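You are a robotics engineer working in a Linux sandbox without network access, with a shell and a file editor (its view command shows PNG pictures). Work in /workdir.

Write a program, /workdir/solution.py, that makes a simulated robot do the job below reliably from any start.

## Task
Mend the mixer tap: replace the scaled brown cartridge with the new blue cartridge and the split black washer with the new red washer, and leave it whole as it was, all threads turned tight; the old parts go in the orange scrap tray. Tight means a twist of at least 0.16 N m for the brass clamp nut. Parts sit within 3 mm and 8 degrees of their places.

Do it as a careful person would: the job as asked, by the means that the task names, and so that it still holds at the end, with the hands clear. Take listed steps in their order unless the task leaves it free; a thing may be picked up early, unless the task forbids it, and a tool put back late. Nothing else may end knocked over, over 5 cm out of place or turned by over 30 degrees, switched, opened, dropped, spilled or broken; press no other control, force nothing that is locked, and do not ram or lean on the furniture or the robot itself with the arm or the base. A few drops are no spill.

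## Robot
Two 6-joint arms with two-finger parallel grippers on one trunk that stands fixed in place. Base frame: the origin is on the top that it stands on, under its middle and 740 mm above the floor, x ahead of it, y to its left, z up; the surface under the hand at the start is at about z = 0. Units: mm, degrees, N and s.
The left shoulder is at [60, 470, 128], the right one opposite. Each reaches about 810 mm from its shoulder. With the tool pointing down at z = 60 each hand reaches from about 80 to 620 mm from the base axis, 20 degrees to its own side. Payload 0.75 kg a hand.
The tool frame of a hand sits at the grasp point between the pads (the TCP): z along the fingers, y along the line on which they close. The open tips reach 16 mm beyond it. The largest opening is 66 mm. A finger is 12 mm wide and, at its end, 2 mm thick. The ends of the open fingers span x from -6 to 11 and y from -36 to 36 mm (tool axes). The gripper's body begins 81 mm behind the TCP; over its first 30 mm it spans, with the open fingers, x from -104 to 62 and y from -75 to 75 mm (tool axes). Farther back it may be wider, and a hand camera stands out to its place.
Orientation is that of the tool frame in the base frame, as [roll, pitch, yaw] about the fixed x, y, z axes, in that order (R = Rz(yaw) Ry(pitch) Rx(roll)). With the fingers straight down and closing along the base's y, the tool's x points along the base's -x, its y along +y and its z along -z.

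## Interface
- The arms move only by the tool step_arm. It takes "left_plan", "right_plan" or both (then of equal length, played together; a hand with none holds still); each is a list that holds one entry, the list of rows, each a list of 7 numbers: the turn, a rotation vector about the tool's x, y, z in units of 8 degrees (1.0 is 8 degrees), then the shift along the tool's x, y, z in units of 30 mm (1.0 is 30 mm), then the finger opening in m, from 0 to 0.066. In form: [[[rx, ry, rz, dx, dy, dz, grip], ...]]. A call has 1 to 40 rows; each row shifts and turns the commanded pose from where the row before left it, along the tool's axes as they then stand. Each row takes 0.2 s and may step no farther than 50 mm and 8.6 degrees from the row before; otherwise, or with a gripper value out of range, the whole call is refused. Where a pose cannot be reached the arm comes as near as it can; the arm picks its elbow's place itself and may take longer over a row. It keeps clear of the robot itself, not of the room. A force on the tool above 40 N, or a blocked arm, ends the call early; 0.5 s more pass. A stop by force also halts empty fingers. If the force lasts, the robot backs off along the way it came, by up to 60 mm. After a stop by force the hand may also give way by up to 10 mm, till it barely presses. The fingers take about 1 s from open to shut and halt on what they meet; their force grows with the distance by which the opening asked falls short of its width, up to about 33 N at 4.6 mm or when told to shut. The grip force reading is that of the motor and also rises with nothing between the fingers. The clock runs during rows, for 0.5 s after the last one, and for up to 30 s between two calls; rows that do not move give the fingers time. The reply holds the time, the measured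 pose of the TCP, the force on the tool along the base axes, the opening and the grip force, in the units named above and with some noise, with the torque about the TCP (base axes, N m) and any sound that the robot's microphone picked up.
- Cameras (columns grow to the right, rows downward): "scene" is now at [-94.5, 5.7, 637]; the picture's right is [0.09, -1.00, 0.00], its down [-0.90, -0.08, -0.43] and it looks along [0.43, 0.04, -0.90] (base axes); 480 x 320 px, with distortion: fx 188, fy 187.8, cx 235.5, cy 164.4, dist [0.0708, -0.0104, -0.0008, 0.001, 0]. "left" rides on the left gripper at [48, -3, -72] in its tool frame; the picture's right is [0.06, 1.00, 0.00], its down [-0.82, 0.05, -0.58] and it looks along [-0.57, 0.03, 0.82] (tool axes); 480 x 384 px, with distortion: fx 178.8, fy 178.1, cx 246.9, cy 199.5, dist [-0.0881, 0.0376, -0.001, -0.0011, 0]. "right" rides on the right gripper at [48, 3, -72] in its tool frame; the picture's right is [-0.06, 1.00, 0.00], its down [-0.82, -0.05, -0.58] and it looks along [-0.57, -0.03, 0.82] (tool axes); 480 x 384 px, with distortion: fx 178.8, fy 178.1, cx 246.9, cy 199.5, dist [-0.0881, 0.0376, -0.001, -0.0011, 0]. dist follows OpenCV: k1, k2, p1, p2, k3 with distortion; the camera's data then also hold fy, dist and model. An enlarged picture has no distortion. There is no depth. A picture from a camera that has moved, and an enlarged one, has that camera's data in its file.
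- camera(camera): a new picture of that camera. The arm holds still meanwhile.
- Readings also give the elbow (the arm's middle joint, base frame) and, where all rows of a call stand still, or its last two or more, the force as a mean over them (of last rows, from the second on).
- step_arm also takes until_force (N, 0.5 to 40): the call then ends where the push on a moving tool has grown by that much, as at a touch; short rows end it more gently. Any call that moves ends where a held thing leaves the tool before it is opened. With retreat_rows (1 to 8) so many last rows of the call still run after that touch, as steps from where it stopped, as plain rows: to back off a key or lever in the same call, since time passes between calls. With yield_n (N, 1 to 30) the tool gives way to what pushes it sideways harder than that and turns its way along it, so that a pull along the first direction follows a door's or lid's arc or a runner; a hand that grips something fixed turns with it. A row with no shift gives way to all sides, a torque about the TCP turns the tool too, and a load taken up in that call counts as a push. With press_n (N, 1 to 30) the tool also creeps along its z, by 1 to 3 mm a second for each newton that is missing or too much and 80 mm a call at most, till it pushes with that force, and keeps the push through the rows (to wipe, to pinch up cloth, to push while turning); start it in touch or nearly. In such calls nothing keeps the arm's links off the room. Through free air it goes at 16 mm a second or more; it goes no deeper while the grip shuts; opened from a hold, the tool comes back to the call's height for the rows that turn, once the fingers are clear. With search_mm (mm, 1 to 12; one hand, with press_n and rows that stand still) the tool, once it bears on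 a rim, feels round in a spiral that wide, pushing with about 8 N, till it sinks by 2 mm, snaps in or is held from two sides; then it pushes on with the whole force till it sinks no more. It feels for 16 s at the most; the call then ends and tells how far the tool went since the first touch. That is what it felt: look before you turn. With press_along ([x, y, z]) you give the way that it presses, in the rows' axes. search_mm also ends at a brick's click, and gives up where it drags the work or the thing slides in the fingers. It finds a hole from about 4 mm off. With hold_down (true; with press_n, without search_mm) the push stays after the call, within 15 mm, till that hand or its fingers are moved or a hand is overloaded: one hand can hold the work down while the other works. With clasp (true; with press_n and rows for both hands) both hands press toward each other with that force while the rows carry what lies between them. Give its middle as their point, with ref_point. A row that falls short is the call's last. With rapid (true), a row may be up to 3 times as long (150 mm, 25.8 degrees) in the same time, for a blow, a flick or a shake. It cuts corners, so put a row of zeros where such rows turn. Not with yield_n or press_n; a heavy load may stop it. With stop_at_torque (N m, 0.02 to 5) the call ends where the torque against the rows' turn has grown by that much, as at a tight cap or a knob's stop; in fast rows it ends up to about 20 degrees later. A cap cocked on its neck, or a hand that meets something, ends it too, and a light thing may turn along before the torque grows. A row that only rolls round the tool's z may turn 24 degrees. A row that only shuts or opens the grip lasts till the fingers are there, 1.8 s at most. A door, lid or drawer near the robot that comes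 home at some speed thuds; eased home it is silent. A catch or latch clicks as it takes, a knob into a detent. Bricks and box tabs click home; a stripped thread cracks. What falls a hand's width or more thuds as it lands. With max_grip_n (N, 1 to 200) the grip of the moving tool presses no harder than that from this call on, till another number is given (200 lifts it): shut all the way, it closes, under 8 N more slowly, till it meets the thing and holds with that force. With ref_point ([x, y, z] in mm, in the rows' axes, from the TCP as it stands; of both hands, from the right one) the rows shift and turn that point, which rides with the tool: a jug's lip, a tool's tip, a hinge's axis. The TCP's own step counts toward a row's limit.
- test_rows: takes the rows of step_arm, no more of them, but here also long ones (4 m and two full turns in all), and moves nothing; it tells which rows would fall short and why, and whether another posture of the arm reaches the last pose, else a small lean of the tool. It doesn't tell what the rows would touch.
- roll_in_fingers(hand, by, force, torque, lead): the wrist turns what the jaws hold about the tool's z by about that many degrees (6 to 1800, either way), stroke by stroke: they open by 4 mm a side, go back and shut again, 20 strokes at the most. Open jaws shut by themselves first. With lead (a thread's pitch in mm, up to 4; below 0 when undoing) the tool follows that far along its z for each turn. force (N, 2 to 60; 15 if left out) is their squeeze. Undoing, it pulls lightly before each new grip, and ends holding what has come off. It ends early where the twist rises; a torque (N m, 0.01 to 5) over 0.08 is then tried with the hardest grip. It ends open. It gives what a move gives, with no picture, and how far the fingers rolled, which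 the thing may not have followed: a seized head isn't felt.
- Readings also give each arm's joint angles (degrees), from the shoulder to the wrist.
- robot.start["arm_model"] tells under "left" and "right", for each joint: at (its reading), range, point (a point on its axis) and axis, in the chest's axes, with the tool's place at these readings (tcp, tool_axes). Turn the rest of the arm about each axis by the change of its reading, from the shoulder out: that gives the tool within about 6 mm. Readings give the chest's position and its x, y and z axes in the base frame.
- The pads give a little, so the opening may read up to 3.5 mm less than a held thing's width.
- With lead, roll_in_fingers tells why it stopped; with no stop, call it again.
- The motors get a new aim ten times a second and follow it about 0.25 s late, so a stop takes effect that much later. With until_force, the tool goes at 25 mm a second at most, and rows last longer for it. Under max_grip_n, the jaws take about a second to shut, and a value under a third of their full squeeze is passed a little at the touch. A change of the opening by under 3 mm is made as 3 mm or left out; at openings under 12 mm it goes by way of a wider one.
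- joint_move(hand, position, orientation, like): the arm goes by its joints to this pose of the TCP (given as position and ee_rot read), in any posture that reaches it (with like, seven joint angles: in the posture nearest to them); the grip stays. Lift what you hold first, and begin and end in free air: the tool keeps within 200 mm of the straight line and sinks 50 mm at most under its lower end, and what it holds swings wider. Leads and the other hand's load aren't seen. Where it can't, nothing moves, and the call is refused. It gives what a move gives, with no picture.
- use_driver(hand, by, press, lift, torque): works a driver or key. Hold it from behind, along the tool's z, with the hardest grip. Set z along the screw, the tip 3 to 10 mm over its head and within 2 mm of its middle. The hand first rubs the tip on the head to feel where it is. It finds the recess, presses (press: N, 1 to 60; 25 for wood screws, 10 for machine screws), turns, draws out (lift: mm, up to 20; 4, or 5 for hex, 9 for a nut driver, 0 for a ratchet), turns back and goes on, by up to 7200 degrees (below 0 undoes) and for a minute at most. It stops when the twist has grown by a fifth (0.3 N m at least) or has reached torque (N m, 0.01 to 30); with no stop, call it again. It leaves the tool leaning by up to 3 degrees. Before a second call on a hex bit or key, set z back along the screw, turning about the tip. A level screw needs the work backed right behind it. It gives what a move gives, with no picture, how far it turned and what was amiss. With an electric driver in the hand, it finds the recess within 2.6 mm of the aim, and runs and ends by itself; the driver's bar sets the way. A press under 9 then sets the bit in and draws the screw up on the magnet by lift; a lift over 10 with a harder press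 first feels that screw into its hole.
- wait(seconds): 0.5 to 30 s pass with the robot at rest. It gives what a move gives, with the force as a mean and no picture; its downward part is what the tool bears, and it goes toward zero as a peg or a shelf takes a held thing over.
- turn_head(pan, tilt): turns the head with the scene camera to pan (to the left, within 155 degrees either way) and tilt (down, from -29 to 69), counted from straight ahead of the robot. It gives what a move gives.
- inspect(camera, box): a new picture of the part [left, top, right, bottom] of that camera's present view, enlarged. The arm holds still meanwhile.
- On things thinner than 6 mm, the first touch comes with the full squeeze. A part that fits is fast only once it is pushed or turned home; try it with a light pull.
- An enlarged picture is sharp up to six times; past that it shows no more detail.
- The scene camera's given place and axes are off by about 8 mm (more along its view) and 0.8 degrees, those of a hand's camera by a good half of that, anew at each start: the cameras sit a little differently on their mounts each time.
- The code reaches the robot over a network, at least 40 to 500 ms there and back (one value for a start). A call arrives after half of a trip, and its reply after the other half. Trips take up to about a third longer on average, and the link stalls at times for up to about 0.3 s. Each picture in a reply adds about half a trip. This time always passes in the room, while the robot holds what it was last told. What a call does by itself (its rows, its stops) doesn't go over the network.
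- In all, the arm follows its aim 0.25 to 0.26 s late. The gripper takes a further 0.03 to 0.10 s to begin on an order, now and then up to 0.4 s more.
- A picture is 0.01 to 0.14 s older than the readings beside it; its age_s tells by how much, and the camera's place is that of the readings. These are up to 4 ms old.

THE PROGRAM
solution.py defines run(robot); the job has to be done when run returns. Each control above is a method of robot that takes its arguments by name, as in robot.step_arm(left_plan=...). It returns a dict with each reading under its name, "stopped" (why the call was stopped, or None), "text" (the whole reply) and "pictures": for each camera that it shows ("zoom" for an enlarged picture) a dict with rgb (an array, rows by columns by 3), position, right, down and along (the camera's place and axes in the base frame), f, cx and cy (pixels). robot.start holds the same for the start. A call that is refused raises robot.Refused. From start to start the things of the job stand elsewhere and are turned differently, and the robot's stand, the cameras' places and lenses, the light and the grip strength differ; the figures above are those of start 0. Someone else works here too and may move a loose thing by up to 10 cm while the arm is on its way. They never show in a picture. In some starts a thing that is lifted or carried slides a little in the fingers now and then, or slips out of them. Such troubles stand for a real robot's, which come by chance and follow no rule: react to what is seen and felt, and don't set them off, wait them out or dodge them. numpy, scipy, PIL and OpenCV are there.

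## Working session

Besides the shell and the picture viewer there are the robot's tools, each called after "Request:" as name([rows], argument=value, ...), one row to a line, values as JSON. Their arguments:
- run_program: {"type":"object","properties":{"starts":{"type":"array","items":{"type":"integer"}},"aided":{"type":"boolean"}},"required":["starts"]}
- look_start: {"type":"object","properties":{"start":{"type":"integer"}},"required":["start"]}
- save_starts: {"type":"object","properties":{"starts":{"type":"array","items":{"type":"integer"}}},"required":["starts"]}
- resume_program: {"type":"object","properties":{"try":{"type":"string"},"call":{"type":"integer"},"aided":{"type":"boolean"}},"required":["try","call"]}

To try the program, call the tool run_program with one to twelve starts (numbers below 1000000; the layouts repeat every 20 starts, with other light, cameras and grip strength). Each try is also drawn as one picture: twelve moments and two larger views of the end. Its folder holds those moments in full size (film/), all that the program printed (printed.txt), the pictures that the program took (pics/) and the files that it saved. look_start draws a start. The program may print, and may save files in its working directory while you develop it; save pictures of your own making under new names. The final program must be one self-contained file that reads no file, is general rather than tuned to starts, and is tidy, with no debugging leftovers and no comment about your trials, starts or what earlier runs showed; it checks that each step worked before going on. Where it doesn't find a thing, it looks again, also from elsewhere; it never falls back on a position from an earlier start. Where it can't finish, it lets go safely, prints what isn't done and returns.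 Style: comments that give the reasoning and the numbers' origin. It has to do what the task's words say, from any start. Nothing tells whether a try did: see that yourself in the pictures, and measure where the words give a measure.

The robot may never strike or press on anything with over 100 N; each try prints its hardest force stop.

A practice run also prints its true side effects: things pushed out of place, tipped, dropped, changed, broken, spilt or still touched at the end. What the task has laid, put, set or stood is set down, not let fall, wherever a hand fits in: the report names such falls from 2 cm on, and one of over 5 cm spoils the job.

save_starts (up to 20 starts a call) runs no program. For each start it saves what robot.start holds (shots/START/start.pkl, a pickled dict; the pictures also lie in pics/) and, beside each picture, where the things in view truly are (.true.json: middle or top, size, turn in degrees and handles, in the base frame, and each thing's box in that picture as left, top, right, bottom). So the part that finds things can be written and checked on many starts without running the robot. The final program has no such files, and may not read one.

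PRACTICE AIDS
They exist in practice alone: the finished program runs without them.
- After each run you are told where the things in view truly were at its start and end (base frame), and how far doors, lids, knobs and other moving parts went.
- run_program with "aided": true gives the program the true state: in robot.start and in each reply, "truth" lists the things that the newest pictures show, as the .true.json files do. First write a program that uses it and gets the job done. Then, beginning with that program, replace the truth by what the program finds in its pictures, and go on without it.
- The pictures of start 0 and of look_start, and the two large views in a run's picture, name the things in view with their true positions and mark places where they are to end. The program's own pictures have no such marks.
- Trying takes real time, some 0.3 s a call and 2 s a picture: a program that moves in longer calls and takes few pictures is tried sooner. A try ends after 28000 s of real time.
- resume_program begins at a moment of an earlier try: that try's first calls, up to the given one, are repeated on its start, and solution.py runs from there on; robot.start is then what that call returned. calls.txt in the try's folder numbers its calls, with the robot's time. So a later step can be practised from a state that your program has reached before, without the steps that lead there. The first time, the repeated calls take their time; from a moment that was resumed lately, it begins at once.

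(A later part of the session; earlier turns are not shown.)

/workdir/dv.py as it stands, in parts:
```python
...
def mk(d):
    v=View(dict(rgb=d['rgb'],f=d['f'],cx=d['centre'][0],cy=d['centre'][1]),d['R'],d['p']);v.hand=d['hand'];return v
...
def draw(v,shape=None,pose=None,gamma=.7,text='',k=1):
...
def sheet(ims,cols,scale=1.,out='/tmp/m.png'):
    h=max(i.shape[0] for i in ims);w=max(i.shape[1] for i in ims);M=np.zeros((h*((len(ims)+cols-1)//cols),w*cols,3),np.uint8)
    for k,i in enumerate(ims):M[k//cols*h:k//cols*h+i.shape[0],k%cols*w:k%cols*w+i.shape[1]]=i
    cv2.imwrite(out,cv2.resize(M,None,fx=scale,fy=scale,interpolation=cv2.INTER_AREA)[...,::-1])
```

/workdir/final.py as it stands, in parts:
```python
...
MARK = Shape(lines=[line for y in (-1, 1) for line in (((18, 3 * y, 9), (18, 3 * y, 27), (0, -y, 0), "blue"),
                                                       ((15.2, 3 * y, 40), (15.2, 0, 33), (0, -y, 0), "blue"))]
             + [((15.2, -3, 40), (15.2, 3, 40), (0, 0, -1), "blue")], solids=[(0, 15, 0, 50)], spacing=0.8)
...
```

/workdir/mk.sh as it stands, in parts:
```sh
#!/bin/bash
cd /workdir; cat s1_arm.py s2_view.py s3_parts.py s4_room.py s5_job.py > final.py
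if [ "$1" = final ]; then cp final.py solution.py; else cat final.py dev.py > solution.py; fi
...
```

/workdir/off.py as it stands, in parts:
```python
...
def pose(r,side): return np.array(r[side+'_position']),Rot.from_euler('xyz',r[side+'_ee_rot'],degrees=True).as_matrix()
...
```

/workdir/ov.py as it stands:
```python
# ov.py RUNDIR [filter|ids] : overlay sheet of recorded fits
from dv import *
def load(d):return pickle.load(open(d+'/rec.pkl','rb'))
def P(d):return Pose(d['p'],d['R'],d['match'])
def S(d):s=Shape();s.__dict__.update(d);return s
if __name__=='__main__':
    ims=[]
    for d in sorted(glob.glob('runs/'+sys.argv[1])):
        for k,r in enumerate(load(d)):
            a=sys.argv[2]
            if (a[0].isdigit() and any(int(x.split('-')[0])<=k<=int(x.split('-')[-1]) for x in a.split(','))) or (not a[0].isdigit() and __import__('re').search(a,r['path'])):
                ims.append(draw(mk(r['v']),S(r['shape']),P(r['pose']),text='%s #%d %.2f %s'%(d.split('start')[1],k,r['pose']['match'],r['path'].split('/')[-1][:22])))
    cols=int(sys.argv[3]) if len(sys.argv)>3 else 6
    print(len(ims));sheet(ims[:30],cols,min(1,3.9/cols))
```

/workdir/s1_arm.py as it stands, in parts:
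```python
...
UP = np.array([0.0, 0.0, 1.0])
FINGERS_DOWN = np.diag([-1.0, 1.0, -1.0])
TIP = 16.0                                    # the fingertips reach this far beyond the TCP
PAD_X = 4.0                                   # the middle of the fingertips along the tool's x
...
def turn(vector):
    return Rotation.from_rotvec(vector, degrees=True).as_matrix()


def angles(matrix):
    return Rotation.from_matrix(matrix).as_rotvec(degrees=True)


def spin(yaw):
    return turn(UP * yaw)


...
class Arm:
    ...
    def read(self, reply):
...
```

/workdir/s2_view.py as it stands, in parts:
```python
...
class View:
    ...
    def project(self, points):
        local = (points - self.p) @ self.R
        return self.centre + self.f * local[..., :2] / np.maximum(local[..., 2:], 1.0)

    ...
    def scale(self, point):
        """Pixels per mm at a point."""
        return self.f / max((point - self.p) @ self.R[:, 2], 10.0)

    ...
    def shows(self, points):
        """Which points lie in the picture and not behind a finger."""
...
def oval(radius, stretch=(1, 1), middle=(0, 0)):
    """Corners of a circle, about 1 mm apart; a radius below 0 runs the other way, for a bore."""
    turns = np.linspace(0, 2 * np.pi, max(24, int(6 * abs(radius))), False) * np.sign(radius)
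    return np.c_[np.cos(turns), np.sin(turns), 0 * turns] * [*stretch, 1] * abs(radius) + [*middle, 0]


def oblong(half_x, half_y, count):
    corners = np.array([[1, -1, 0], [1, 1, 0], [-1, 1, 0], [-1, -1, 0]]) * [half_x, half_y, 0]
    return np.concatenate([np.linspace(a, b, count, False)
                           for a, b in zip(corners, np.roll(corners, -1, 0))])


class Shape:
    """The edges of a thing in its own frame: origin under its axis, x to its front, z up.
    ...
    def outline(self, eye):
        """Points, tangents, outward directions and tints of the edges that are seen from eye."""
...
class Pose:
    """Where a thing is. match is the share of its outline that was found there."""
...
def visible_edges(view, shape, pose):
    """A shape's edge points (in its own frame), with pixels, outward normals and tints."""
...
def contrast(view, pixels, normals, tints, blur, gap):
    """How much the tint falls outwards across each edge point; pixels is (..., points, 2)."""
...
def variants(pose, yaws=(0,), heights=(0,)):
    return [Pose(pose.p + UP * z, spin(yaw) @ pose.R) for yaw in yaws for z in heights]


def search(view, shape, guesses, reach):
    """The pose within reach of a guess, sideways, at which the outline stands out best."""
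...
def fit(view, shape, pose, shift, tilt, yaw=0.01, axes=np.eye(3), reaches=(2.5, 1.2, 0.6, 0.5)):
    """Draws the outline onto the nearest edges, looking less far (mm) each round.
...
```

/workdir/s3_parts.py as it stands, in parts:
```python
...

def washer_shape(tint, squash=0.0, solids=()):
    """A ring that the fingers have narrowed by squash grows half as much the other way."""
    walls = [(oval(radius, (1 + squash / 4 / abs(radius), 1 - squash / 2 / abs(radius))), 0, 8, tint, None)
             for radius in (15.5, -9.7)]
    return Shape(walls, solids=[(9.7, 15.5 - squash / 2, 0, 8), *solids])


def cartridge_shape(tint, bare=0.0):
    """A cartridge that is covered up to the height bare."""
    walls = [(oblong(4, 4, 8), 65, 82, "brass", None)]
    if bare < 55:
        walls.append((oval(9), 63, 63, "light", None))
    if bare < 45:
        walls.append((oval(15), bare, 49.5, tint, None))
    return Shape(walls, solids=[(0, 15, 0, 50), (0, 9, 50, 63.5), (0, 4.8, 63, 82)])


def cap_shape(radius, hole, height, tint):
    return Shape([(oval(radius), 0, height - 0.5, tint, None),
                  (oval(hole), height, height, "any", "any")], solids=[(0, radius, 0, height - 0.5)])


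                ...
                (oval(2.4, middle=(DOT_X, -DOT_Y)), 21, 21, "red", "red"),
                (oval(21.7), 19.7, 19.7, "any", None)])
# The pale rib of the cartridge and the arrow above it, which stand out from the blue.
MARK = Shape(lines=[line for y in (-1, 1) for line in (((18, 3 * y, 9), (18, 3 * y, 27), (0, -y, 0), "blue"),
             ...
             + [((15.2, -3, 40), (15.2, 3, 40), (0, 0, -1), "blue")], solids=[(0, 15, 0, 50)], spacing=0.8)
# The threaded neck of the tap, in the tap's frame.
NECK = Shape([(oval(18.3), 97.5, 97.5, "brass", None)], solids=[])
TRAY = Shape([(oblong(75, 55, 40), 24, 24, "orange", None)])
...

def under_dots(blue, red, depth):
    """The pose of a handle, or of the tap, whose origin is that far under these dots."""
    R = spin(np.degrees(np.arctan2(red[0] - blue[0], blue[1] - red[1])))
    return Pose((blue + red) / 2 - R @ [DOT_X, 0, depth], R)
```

View /workdir/start0/pics/000_scene.png

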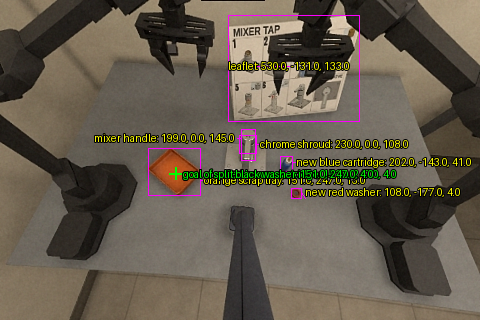

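```bash
cd /workdir && cat > /tmp/t1.py <<'E'
import sys;sys.path.insert(0,'/workdir')
from ov import *
rec=load('runs/026_start0')
body=Shape([(oval(9),63,63,"light",None),(oval(15),0,49.5,"blue",None)],solids=[(0,15,0,50),(0,9,50,63.5),(0,4.8,63,82)])
ims=[]
for k in (17,18,19,20,21,22,23,24,25):
    r=rec[k];v=mk(r['v']);p=P(r['pose']);p=Pose(p.p,spin(-44))
    q=fit(v,body,p,(3,3,2),0.4)
    print(k,q.p,q.match,v.p-q.p,v.scale(q.p))
    if k in(19,21,23,25,17,18):
        ims.append(draw(v,k=1.3));ims.append(draw(v,[body,MARK],[q,q],k=1.3,text=str(k)))
sheet(ims,4,.75)
E
python3 /tmp/t1.py
```

```text
17 [ 202.97 -147.66   -3.73] 0.7948717948717948 [-53.31   7.14 283.35] 3.2923483758761307
18 [ 204.51 -148.18   -3.64] 0.8333333333333334 [-86.51 -25.27 282.65] 3.6820426768103935
19 [ 204.41 -147.97   -3.61] 0.8333333333333334 [-86.40 -25.49 282.63] 3.6878993115061665
20 [ 206.63 -146.62   -3.62] 0.6243093922651933 [ 85.41  23.83 277.43] 3.7639209822559616
21 [ 206.95 -145.89   -3.44] 0.6243093922651933 [ 85.09  23.11 277.26] 3.770372229369528
22 [ 206.20 -148.96   -2.74] 0.7458563535911602 [ 27.10 -86.07 282.32] 3.690423045031137
23 [ 206.14 -148.98   -2.94] 0.7348066298342542 [ 27.16 -86.15 282.53] 3.687499759780722
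24 [ 205.04 -144.83   -3.85] 0.8066298342541437 [-24.32  83.34 277.68] 3.773044414436726
25 [ 205.18 -144.93   -3.92] 0.8176795580110497 [-24.57  83.44 277.74] 3.7708755410384693
```

View /tmp/m.png

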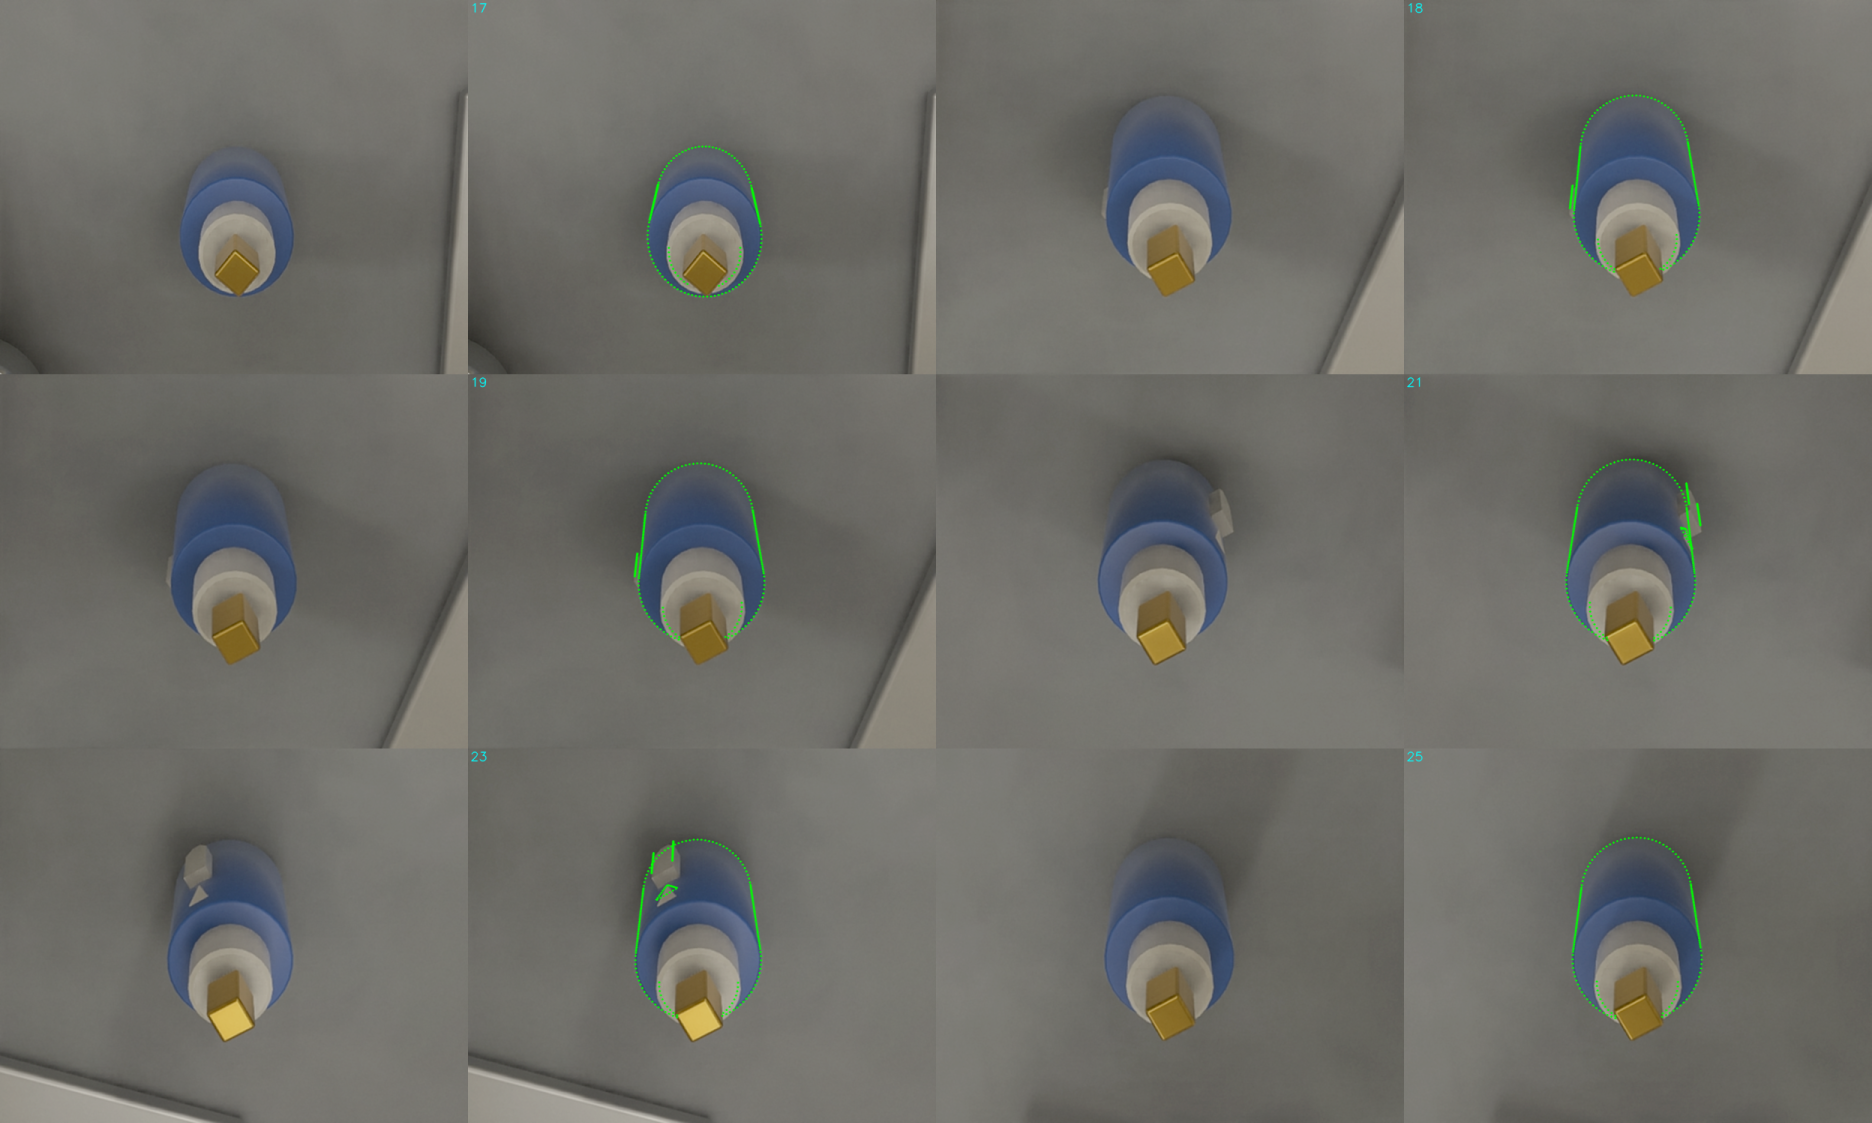

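```bash
cd /workdir && cat > /tmp/t1.py <<'E'
import sys;sys.path.insert(0,'/workdir')
from ov import *
rec=load('runs/026_start0')
body=Shape([(oval(9),63,63,"light",None),(oval(15),0,49.5,"blue",None)],solids=[(0,15,0,50),(0,9,50,63.5),(0,4.8,63,82)])
ims=[]
def samp(v,pts):
    px=v.project(pts).astype(np.float32)
    return np.uint8((cv2.remap(v.rgb,px[...,0],px[...,1],cv2.INTER_CUBIC).clip(0,255)/255)**.7*255)
def grid(im,step):
    im=np.ascontiguousarray(im);im[::step,:]=im[::step,:]//2+np.uint8([0,100,0]);im[:,::step]=im[:,::step]//2+np.uint8([0,100,0]);return im
for k in (17,19,21,23,25):
    r=rec[k];v=mk(r['v']);p=P(r['pose']);p=Pose(p.p,spin(-44))
    q=fit(v,body,p,(3,3,2),0.4)
    g=np.arange(-10,10,.05);X,Y=np.meshgrid(g,-g)
    ims.append(grid(samp(v,q(np.dstack([X,Y,X*0+82]))),40))
    if k==23:
        Y,Z=np.meshgrid(np.arange(-20,20,.1),np.arange(52,0,-.1))
        ex=[grid(samp(v,q(np.dstack([np.sqrt(np.maximum(225-Y*Y,0)),Y,Z]))),20),grid(samp(v,q(np.dstack([Y*0+18,Y,Z]))),20)]
    if k==21:
        X,Z=np.meshgrid(np.arange(0,40,.1),np.arange(52,0,-.1))
        e2=[grid(samp(v,q(np.dstack([X,X*0+2.5,Z]))),20)]
sheet(ims+ex+e2,5,.9)
E
python3 /tmp/t1.py
```

```text
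(no output)
```

View /tmp/m.png

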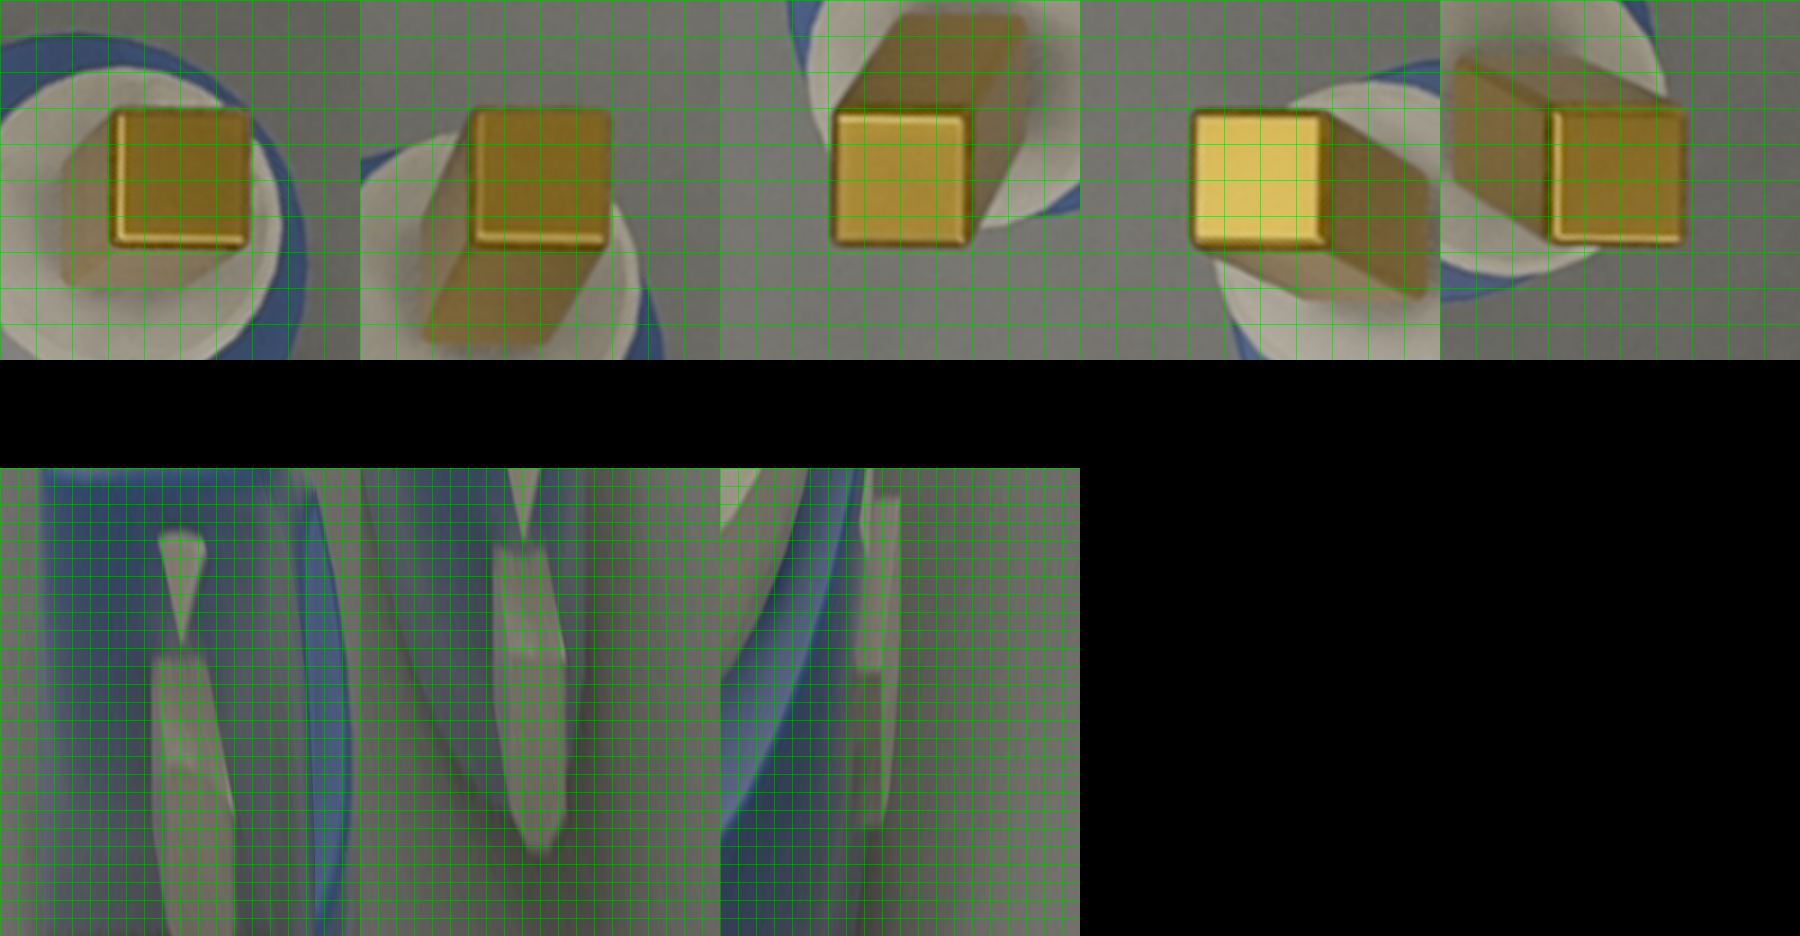

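```bash
cd /workdir && python3 - <<'E'
s=open('s3_parts.py').read()
a=s.index('def washer_shape');b=s.index('def cap_shape')
s=s[:a]+'''def washer_shape(tint, squash=0.0, solids=()):
    """A ring that the fingers have narrowed by squash grows half as much the other way."""
    walls = [(oval(radius, (1 + squash / 4 / abs(radius), 1 - squash / 2 / abs(radius))), 0, 8, tint, None)
             for radius in (15.5, -9.9)]
    return Shape(walls, solids=[(9.9, 15.5 - squash / 2, 0, 8), *solids])


def cartridge_shape(tint, bare=0.0):
    """A cartridge that is covered up to the height bare."""
    walls = [(oblong(3.9, 3.9, 8), 82, 82, "brass", "brass")]
    if bare < 55:
        walls.append((oval(9), 62.5, 62.5, "light", None))
    else:
        walls.append((oblong(3.8, 3.8, 1), 64, 81, "brass", None))
    if bare < 45:
        walls.append((oval(14.8), bare, 49.5, tint, None))
    return Shape(walls, solids=[(0, 15, 0, 50), (0, 9, 50, 64), (0, 4.2, 63, 82)])


'''+s[b:]
a=s.index('# The pale rib');b=s.index('# The threaded neck')
s=s[:a]+'''STEM = Shape([(oblong(3.9, 3.9, 8), 82, 82, "brass", "brass")])
# The pale arrow over the cartridge's rib and the root of that rib, which stand out from the blue.
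MARK = Shape(lines=[((15, 2.6 * y, 44.5), (15, 0, 32.5), (0, -y, 0), "blue") for y in (-1, 1)]
             + [((15, -y, z), (15, y, z), (0, 0, -1), "blue") for y, z in ((2.4, 44.8), (2.8, 31))],
             solids=[(0, 15, 0, 50)], spacing=0.7)
'''+s[b:]
s=s.replace('oval(18.3)','oval(18.1)').replace('oval(21.7), 19.7','oval(21.5), 19.7')
s=s.replace('''def under_dots(''','''def squared_up(view, pose):
    """A cartridge's pose, turned by up to 45 degrees to agree with the square top of its stem."""
    stem = search(view, STEM, variants(pose, range(-42, 45, 6)), 2.0)
    return Pose(pose.p, fit(view, STEM, stem, 1, 0.01, 5, pose.R, (0.8, 0.5, 0.5)).R, pose.match)


def under_dots(''')
open('s3_parts.py','w').write(s)
s=open('s2_view.py').read()
s=s.replace('''    return [Pose(pose.p + UP * z, spin(yaw) @ pose.R) for yaw in yaws for z in heights]''','''    """The pose turned about its own axis, and shifted along it."""
    return [Pose(pose([0, 0, z]), pose.R @ spin(yaw)) for yaw in yaws for z in heights]''')
open('s2_view.py','w').write(s)
E
cat > /tmp/t1.py <<'E'
import sys;sys.path.insert(0,'/workdir')
from ov import *
rec=load('runs/026_start0')
ims=[]
for k in (17,18,19,20,21,22,23,24,25):
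    r=rec[k];v=mk(r['v']);p=P(r['pose']);p=Pose(p.p+[3,-2,0],spin(-10))
    sh=cartridge_shape('blue')
    q=fit(v,sh,search(v,sh,[p],10),(3,3,3),0.4)
    q=squared_up(v,q);q2=fit(v,sh,q,(3,3,3),0.4,3)
    print(k,q.p,'%.2f %.1f'%(q.match,q.yaw),q2.p,'%.2f %.1f'%(q2.match,q2.yaw),np.array([search(v,MARK,[g],1.).match for g in variants(q2,range(0,360,90))]),[round(np.degrees(np.arccos(g.R[:2,0]@(v.p-g.p)[:2]/np.linalg.norm((v.p-g.p)[:2])))) for g in variants(q2,range(0,360,90))])
    if k in(23,21):ims.append(draw(v,[sh,MARK],[q2,q2],k=1.3,text=str(k)))
for k in (10,13):
    r=rec[k];v=mk(r['v']);p=P(r['guess']);sh=cartridge_shape('brass',58)
    q=fit(v,sh,search(v,sh,[p],4),(2,2,2),0.4,3);print(k,q.p,q.match,q.yaw,squared_up(v,q).yaw);ims.append(draw(v,sh,q,k=1.3,text=str(k)))
for k,sh in ((12,washer_shape('dark')),(15,cartridge_shape('any'))):
    r=rec[k];v=mk(r['v']);p=P(r['guess']);hp,hR=v.hand[:2];tip=hp+hR@[PAD_X,0,TIP-2]
    gs=[Pose(tip+turn(hR[:,1]*a)@(p.p-tip)+hR[:,2]*z,turn(hR[:,1]*a)@p.R) for a in range(-30,31,5) for z in (0,3,6,9)]
    s=search(v,sh,gs,3)
    q=fit(v,sh,s,(2,.5,2),(1.5,4),3,hR);print(k,s.p,s.match,s.tilt,q.p,q.match,q.yaw,q.tilt,p.p);ims.append(draw(v,sh,q,k=1.3,text=str(k)))
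sheet(ims,3,1)
E
python3 /tmp/t1.py
```

```text
17 [ 202.38 -147.55   -1.01] 0.72 -45.1 [ 202.35 -147.64   -0.78] 0.81 -44.8 [-1.00 -1.00 -0.10 -0.17] [143, 127, 37, 53]
18 [ 203.57 -148.42   -0.88] 0.75 -45.2 [ 203.57 -148.52   -0.67] 0.87 -45.1 [-1.00 -1.00  0.25 -0.05] [119, 151, 61, 29]
19 [ 203.48 -148.21   -0.93] 0.76 -45.2 [ 203.47 -148.31   -0.70] 0.86 -45.0 [-1.00 -1.00  0.27 -0.06] [119, 151, 61, 29]
20 [ 207.44 -146.34   -1.20] 0.60 -45.0 [ 207.54 -146.38   -0.77] 0.69 -44.9 [ 0.43 -0.01 -1.00 -1.00] [60, 30, 120, 150]
21 [ 207.81 -145.63   -0.86] 0.57 -44.9 [ 207.88 -145.65   -0.47] 0.70 -44.7 [ 0.43  0.01 -1.00 -1.00] [60, 30, 120, 150]
22 [ 206.47 -149.87   -0.03] 0.68 -45.1 [ 206.49 -149.94    0.20] 0.80 -45.0 [ 0.84 -1.00 -1.00  0.25] [28, 118, 152, 62]
23 [ 206.41 -149.89   -0.21] 0.68 -44.9 [ 206.43 -149.96    0.01] 0.79 -44.8 [ 0.85 -1.00 -1.00  0.25] [28, 118, 152, 62]
24 [ 204.81 -143.96   -1.28] 0.76 -45.0 [ 204.73 -143.91   -0.79] 0.85 -45.0 [-1.00  0.26 -0.03 -1.00] [151, 61, 29, 119]
25 [ 204.96 -144.07   -1.40] 0.74 -45.0 [ 204.88 -144.01   -0.86] 0.84 -44.9 [-1.00  0.26 -0.05 -1.00] [151, 61, 29, 119]
10 [228.76   1.40  66.04] 0.7962962962962963 179.20535001801503 179.74172508483537
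13 [228.49   3.04  65.72] 0.7936507936507936 -179.38030459400946 -179.65853889438932
12 [144.60 246.19 194.08] 0.723017 10.23327522048635 [142.31 245.68 197.37] 0.7034883720930233 0.8643623827895877 4.632951718779991 [143.64 245.44 193.85]
15 [148.28 248.87 155.75] 0.60518515 10.738680215973828 [150.52 248.19 157.97] 0.46534653465346537 -179.31823150459465 13.470516566813219 [142.59 248.19 158.20]
```

View /tmp/m.png

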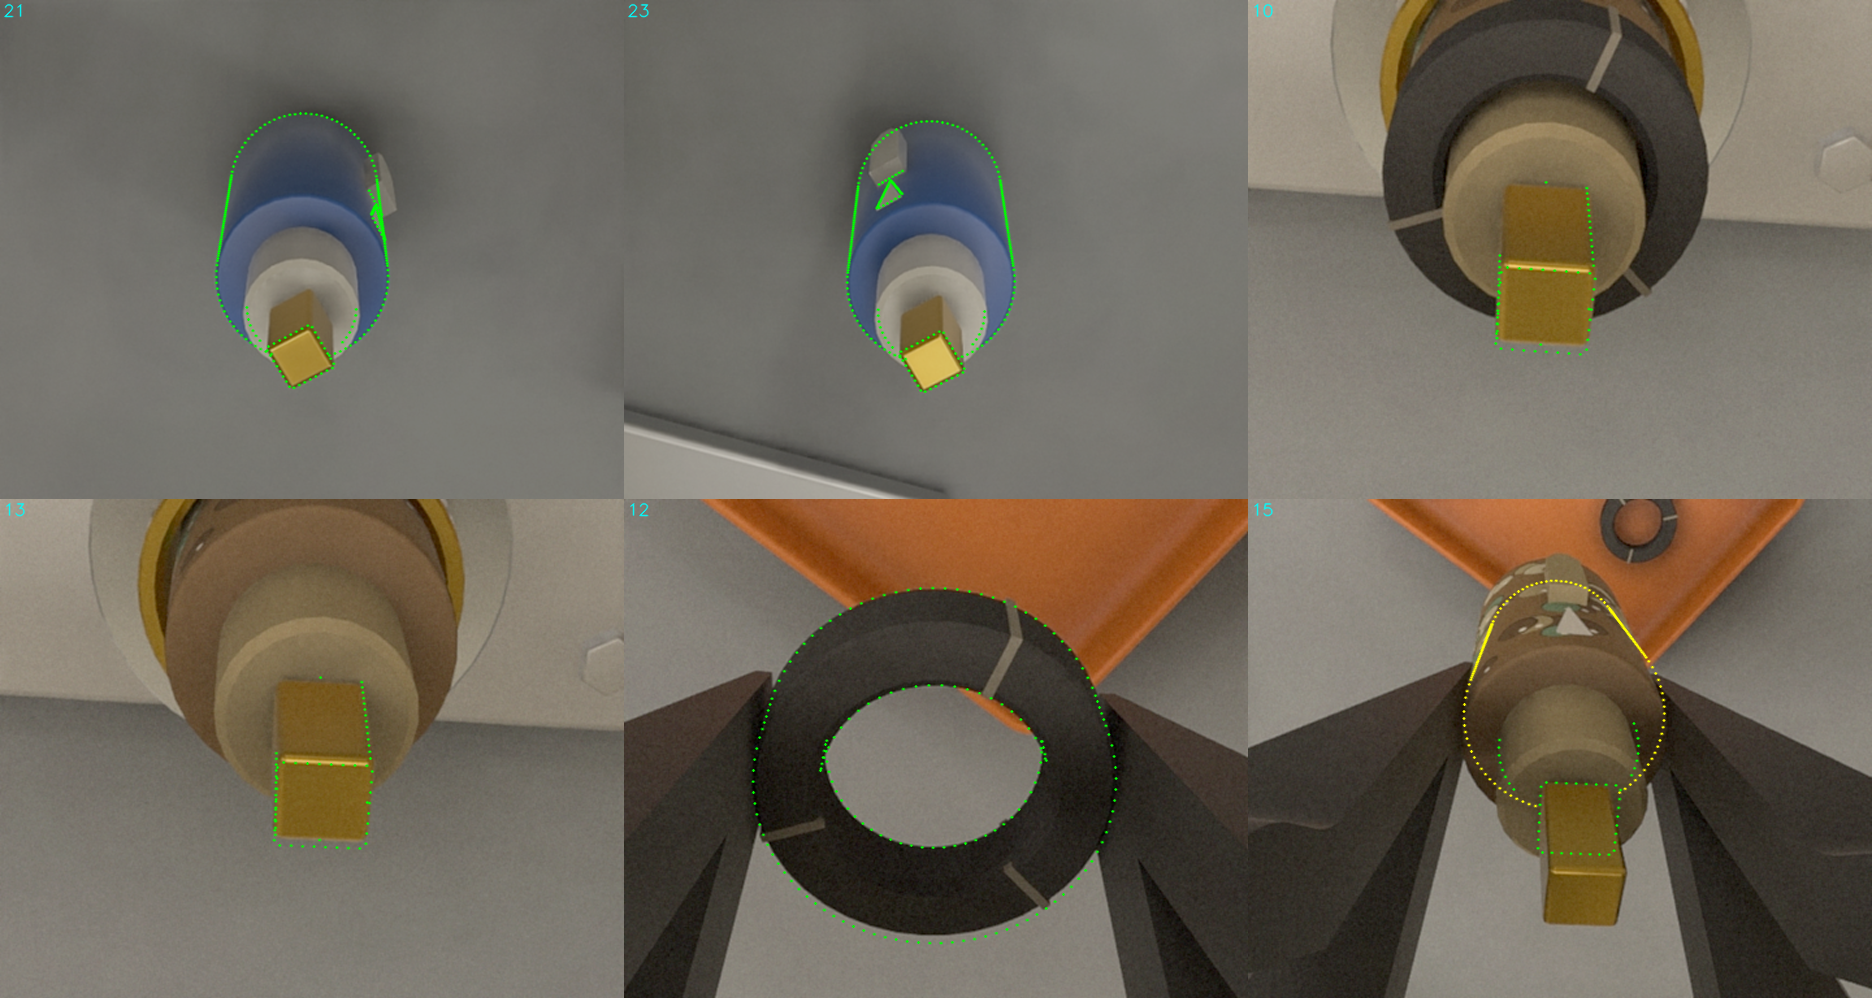

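```bash
cd /workdir && python3 - <<'E'
s=open('s3_parts.py').read()
a=s.index('def washer_shape');b=s.index('def cap_shape')
s=s[:a]+'''def washer_shape(tint, bore, squash=0.0):
    """A ring that the fingers have narrowed by squash grows half as much the other way."""
    walls = [(oval(radius, (1 + squash / 4 / abs(radius), 1 - squash / 2 / abs(radius))), 0, 8, tint, None)
             for radius in (15.3, -bore)]
    return Shape(walls, solids=[(bore, 15.3 - squash / 2, 0, 8)])


def cartridge_shape(body, neck, bare=0.0):
    """A cartridge of these tints that is covered up to the height bare."""
    walls = [(oblong(3.85, 3.85, 8), 64.3, 81.7, "brass", "brass"), (oval(9), max(bare, 50.3), 63, neck, None)]
    if bare < 45:
        walls.append((oval(14.8), bare, 49.7, body, None))
    return Shape(walls, solids=[(0, 14.8, 0, 50), (0, 9, 50, 63.5), (0, 4.1, 63, 82)])


'''+s[b:]
open('s3_parts.py','w').write(s)
E
cat > /tmp/t1.py <<'E'
import sys;sys.path.insert(0,'/workdir')
from ov import *
rec=load('runs/026_start0')
ims=[]
for k in (17,18,21,23,25):
    r=rec[k];v=mk(r['v']);p=P(r['pose']);p=Pose(p.p+[3,-2,0],spin(-10))
    sh=cartridge_shape('blue','light')
    q=fit(v,sh,search(v,sh,[p],10),(3,3,3),0.4)
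    q=squared_up(v,q);q2=fit(v,sh,q,(3,3,3),0.4,3)
    print(k,q.p,'%.2f %.1f'%(q.match,q.yaw),q2.p,'%.2f %.1f'%(q2.match,q2.yaw))
    if k in(23,):ims.append(draw(v,[sh,MARK],[q2,q2],k=1.3,text=str(k)))
for k in (10,13):
    r=rec[k];v=mk(r['v']);p=P(r['guess']);sh=cartridge_shape('any','any',58)
    q=fit(v,sh,search(v,sh,[p],4),(2,2,2),0.4,3);print(k,q.p,q.match,q.yaw,squared_up(v,q).yaw);ims.append(draw(v,sh,q,k=1.3,text=str(k)))
for k,sh in ((12,washer_shape('dark',9.7)),(12,washer_shape('dark',9.5)),(15,cartridge_shape('any','any'))):
    r=rec[k];v=mk(r['v']);p=P(r['guess']);hp,hR=v.hand[:2];tip=hp+hR@[PAD_X,0,TIP-2]
    gs=[Pose(tip+turn(hR[:,1]*a)@(p.p-tip)+hR[:,2]*z,turn(hR[:,1]*a)@p.R) for a in range(-30,31,5) for z in (0,3,6,9)]
    if k==15:print(np.array([search(v,sh,[g],3).match for g in gs]).reshape(-1,4).T)
    s=search(v,sh,gs,3)
    q=fit(v,sh,s,(2,.5,2),(1.5,4),3,hR);print(k,s.p,s.match,s.tilt,q.p,q.match,q.yaw,q.tilt,p.p,(q.p-hp)@hR,angles(hR.T@q.R@FINGERS_DOWN));ims.append(draw(v,sh,q,k=1.3,text=str(k)))
sheet(ims,3,1)
E
python3 /tmp/t1.py
```

```text
17 [ 202.29 -147.57   -0.50] 0.59 -45.2 [ 202.29 -147.64   -0.59] 0.61 -44.7
18 [ 203.47 -148.45   -0.77] 0.60 -45.2 [ 203.45 -148.55   -0.39] 0.65 -46.2
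21 [ 207.85 -145.66   -0.85] 0.48 -44.9 [ 207.98 -145.63   -0.27] 0.52 -46.0
23 [ 206.51 -149.99    0.06] 0.59 -44.8 [ 206.48 -150.03    0.30] 0.59 -46.2
25 [ 204.93 -144.01   -1.27] 0.57 -45.0 [ 204.87 -143.94   -0.68] 0.64 -46.1
10 [225.58   1.65  71.81] 0.46511627906976744 -179.4952103609749 179.74710328494837
13 [229.52   2.99  65.36] 0.6384615384615384 -178.87394070166215 -179.651406675612
12 [143.75 246.19 193.96] 0.66797394 5.289000811451586 [141.84 245.68 198.22] 0.6647058823529411 0.3343778274228452 5.419342526095818 [143.64 245.44 193.85] [ 4.59  0.04 10.91] [-0.82 -5.37 -0.15]
12 [143.85 246.19 194.08] 0.675868 10.23327522048635 [141.67 245.61 198.71] 0.6726190476190477 0.35779018036961496 6.819020918809534 [143.64 245.44 193.85] [ 4.76 -0.04 10.41] [-0.58 -6.76 -0.16]
[[0.41 0.34 0.48 0.45 0.49 0.47 0.50 0.45 0.38 0.36 0.36 0.36 0.35]
 [0.33 0.34 0.41 0.45 0.47 0.42 0.45 0.47 0.41 0.37 0.36 0.36 0.36]
 [0.33 0.34 0.34 0.44 0.44 0.43 0.42 0.44 0.47 0.41 0.34 0.32 0.32]
 [0.33 0.40 0.34 0.44 0.43 0.42 0.39 0.41 0.41 0.44 0.43 0.34 0.32]]
15 [141.84 250.44 158.20] 0.57058495 1.4001545398526858 [144.48 249.25 161.61] 0.4357142857142857 -178.27793513067158 4.880474167562962 [142.59 248.19 158.20] [ 2.53  0.81 47.45] [ -5.87  -0.96 178.18]
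```

View /tmp/m.png

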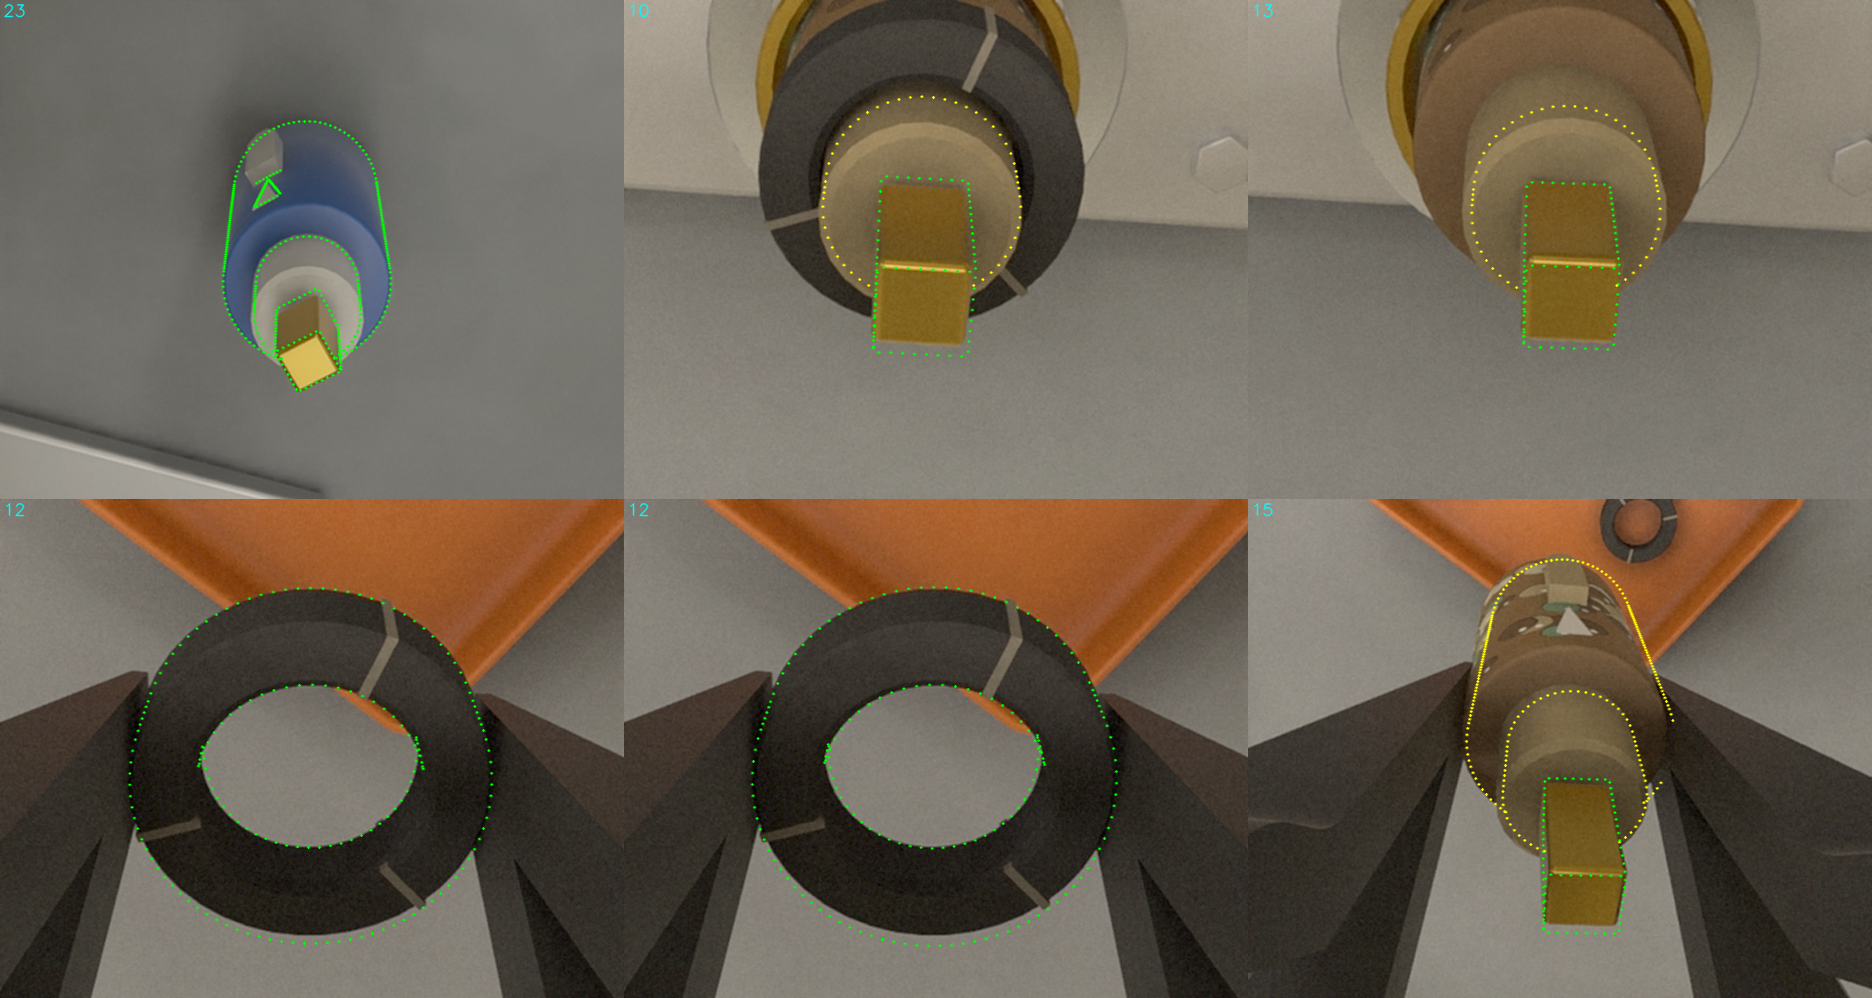

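```bash
cd /workdir && cat > dims.py <<'E'
# joint fit of shape dimensions and poses; items: (view, maker(params)->Shape, pose, spread6, axes)
from ov import *
def assoc(view,shape,pose,reach):
    points,tangents,outward,tints=shape.outline((view.p-pose.p)@pose.R)
    seen=view.shows(pose(points))
    _,pixels,normals,tints=visible_edges(view,shape,pose)
    span=max(reach*view.scale(pose.p+UP*40),2.);steps=np.arange(-span-.5,span+.75,.5)
    fall=contrast(view,pixels+steps[:,None,None]*normals,normals,tints,.6,1.2)
    peak=np.clip((fall*(1-.4*(steps[:,None]/span)**2)).argmax(0),1,len(steps)-2)
    b,t,a=(fall[peak+k,np.arange(len(pixels))] for k in(-1,0,1))
    off=steps[peak]+np.clip(.25*(b-a)/np.minimum(b-2*t+a,-1e-6),-1,1)
    w=np.minimum(t/.08,1)*((t>.02)&(np.abs(off)<span))
    return seen,off,normals,np.maximum(w,0),span
def calibrate(items,params,sig,reaches=(1.5,1.2,1,.8,.8,.6,.6,.5,.5,.5)):
    names=list(params);x=np.array([params[n] for n in names],float);x0=x.copy();sg=np.array([sig.get(n,1.) for n in names]);ch=np.zeros((len(items),6))
    def mv(it,c):c=c*it[3];return Pose(it[2].p+it[4]@c[:3],turn(it[4]@c[3:])@it[2].R)
    for reach in reaches:
        A=[];B=[];n=len(x)+ch.size;ms=[]
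        for k,it in enumerate(items):
            v,mkr=it[:2];ps=mv(it,ch[k]);eye=(v.p-ps.p)@ps.R;sh=mkr(**dict(zip(names,x)))
            seen,off,nr,w,span=assoc(v,sh,ps,reach);pts=sh.outline(eye)[0];base=v.project(ps(pts[seen]));J=np.zeros((len(off),n))
            ms.append(((np.abs(off)<max(1,.3*v.scale(ps.p+UP*40)))&(w>0)).mean())
            for j in range(len(x)):
                for e in(1e-5,-1e-5):
                    y=x.copy();y[j]+=e;p2=mkr(**dict(zip(names,y))).outline(eye)[0]
                    if p2.shape==pts.shape and np.abs(p2-pts).max()<1e-3:J[:,j]=((v.project(ps(p2[seen]))-base)*nr).sum(1)/e;break
            for j in range(6):
                c=ch[k].copy();c[j]+=1e-5;J[:,len(x)+6*k+j]=((v.project(mv(it,c)(pts[seen]))-base)*nr).sum(1)/1e-5
            ww=np.sqrt(w/(1+(off/max(.7,span/3))**2));A.append(J*ww[:,None]);B.append(off*ww)
        A.append(np.diag(np.r_[2/sg,np.full(ch.size,4.)]));B.append(-np.r_[2*(x-x0)/sg,4*ch.ravel()])
        d=np.linalg.lstsq(np.concatenate(A),np.concatenate(B),rcond=None)[0];x+=d[:len(x)];ch+=d[len(x):].reshape(-1,6)
    out=dict(zip(names,np.round(x,2).tolist()));print(out);ims=[]
    for k,it in enumerate(items):
        print(k,'%.2f'%ms[k],ch[k]*it[3]);ims.append(draw(it[0],it[1](**out),mv(it,ch[k]),k=1.3,text=str(k)))
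    return ims
E
cat > /tmp/t1.py <<'E'
import sys;sys.path.insert(0,'/workdir')
from dims import *
rec=load('runs/026_start0');V=lambda k:mk(rec[k]['v'])
def cart(body,neck,bare,washer=False):
    def f(s,s0,s1,n,n1,r,r1,wo,wi,wh,**k):
        walls=[(oblong(s,s,8),s0,s1,'brass','brass'),(oval(n),max(bare,r1+.3),n1,neck,None)]
        walls.append((oval(r),min(bare,r1) if not washer else r1,r1,body,None))
        sol=[(0,r,0,50),(0,n,50,63.5),(0,4.1,63,82)]
        if washer:walls=walls[:1]+[(oval(n),n1,n1,'light',None),(oval(wo),50,50+wh,'dark',None),(oval(-wi),50+wh,50+wh,'light',None)];sol.append((wi,wo,50,50+wh))
        return Shape(walls,solids=sol)
    return f
def wash(wo,wi,wh,**k):return Shape([(oval(r),0,wh,'dark',None) for r in(wo,-wi)],solids=[(wi,wo,0,wh)])
I=np.eye(3);items=[]
for k,p in((17,[202.3,-147.6]),(18,[203.5,-148.5]),(21,[207.9,-145.6]),(23,[206.5,-150]),(25,[204.9,-144])):
    items.append((V(k),cart('blue','light',0),Pose([*p,0],spin(-45)),np.array([2,2,.7,.4,.4,1]),I))
items.append((V(10),cart('any','any',58,True),Pose([228.8,1.4,66],spin(180)),np.array([2,2,.5,.4,.4,1]),I))
items.append((V(13),cart('any','any',50),Pose([228.5,3,66],spin(180.5)),np.array([2,2,.5,.4,.4,1]),I))
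v=V(12);items.append((v,wash,Pose([143.6,245.5,194.5],P(rec[12]['guess']).R),np.array([2,.5,.5,.5,1,.01]),v.hand[1]))
ims=calibrate(items,dict(s=3.85,s0=64,s1=81.5,n=9.6,n1=63,r=14.8,r1=49.7,wo=15.5,wi=10.3,wh=8),{})
sheet(ims[2:],3,1)
E
python3 /tmp/t1.py
```

```text
{'s': 3.79, 's0': 66.47, 's1': 81.6, 'n': 9.44, 'n1': 65.38, 'r': 14.76, 'r1': 50.11, 'wo': 16.28, 'wi': 10.28, 'wh': 6.46}
0 0.90 [-0.06  0.15 -0.18 -0.46  0.03  0.02]
1 0.89 [-0.20  0.06 -0.14 -0.41 -0.17 -0.03]
2 0.81 [ 0.26  0.07 -0.18 -0.10  0.16 -0.04]
3 0.89 [-0.04  0.01 -0.01 -0.10  0.01 -0.07]
4 0.81 [-0.14  0.57 -0.25 -0.28  0.14 -0.03]
5 0.90 [-0.54  0.48 -0.11  0.44  0.05  0.01]
6 0.78 [-0.73 -0.85  0.38 -0.43 -0.08  0.09]
7 0.89 [-0.30  0.23 -0.42 -0.13 -0.98 -0.00]
```

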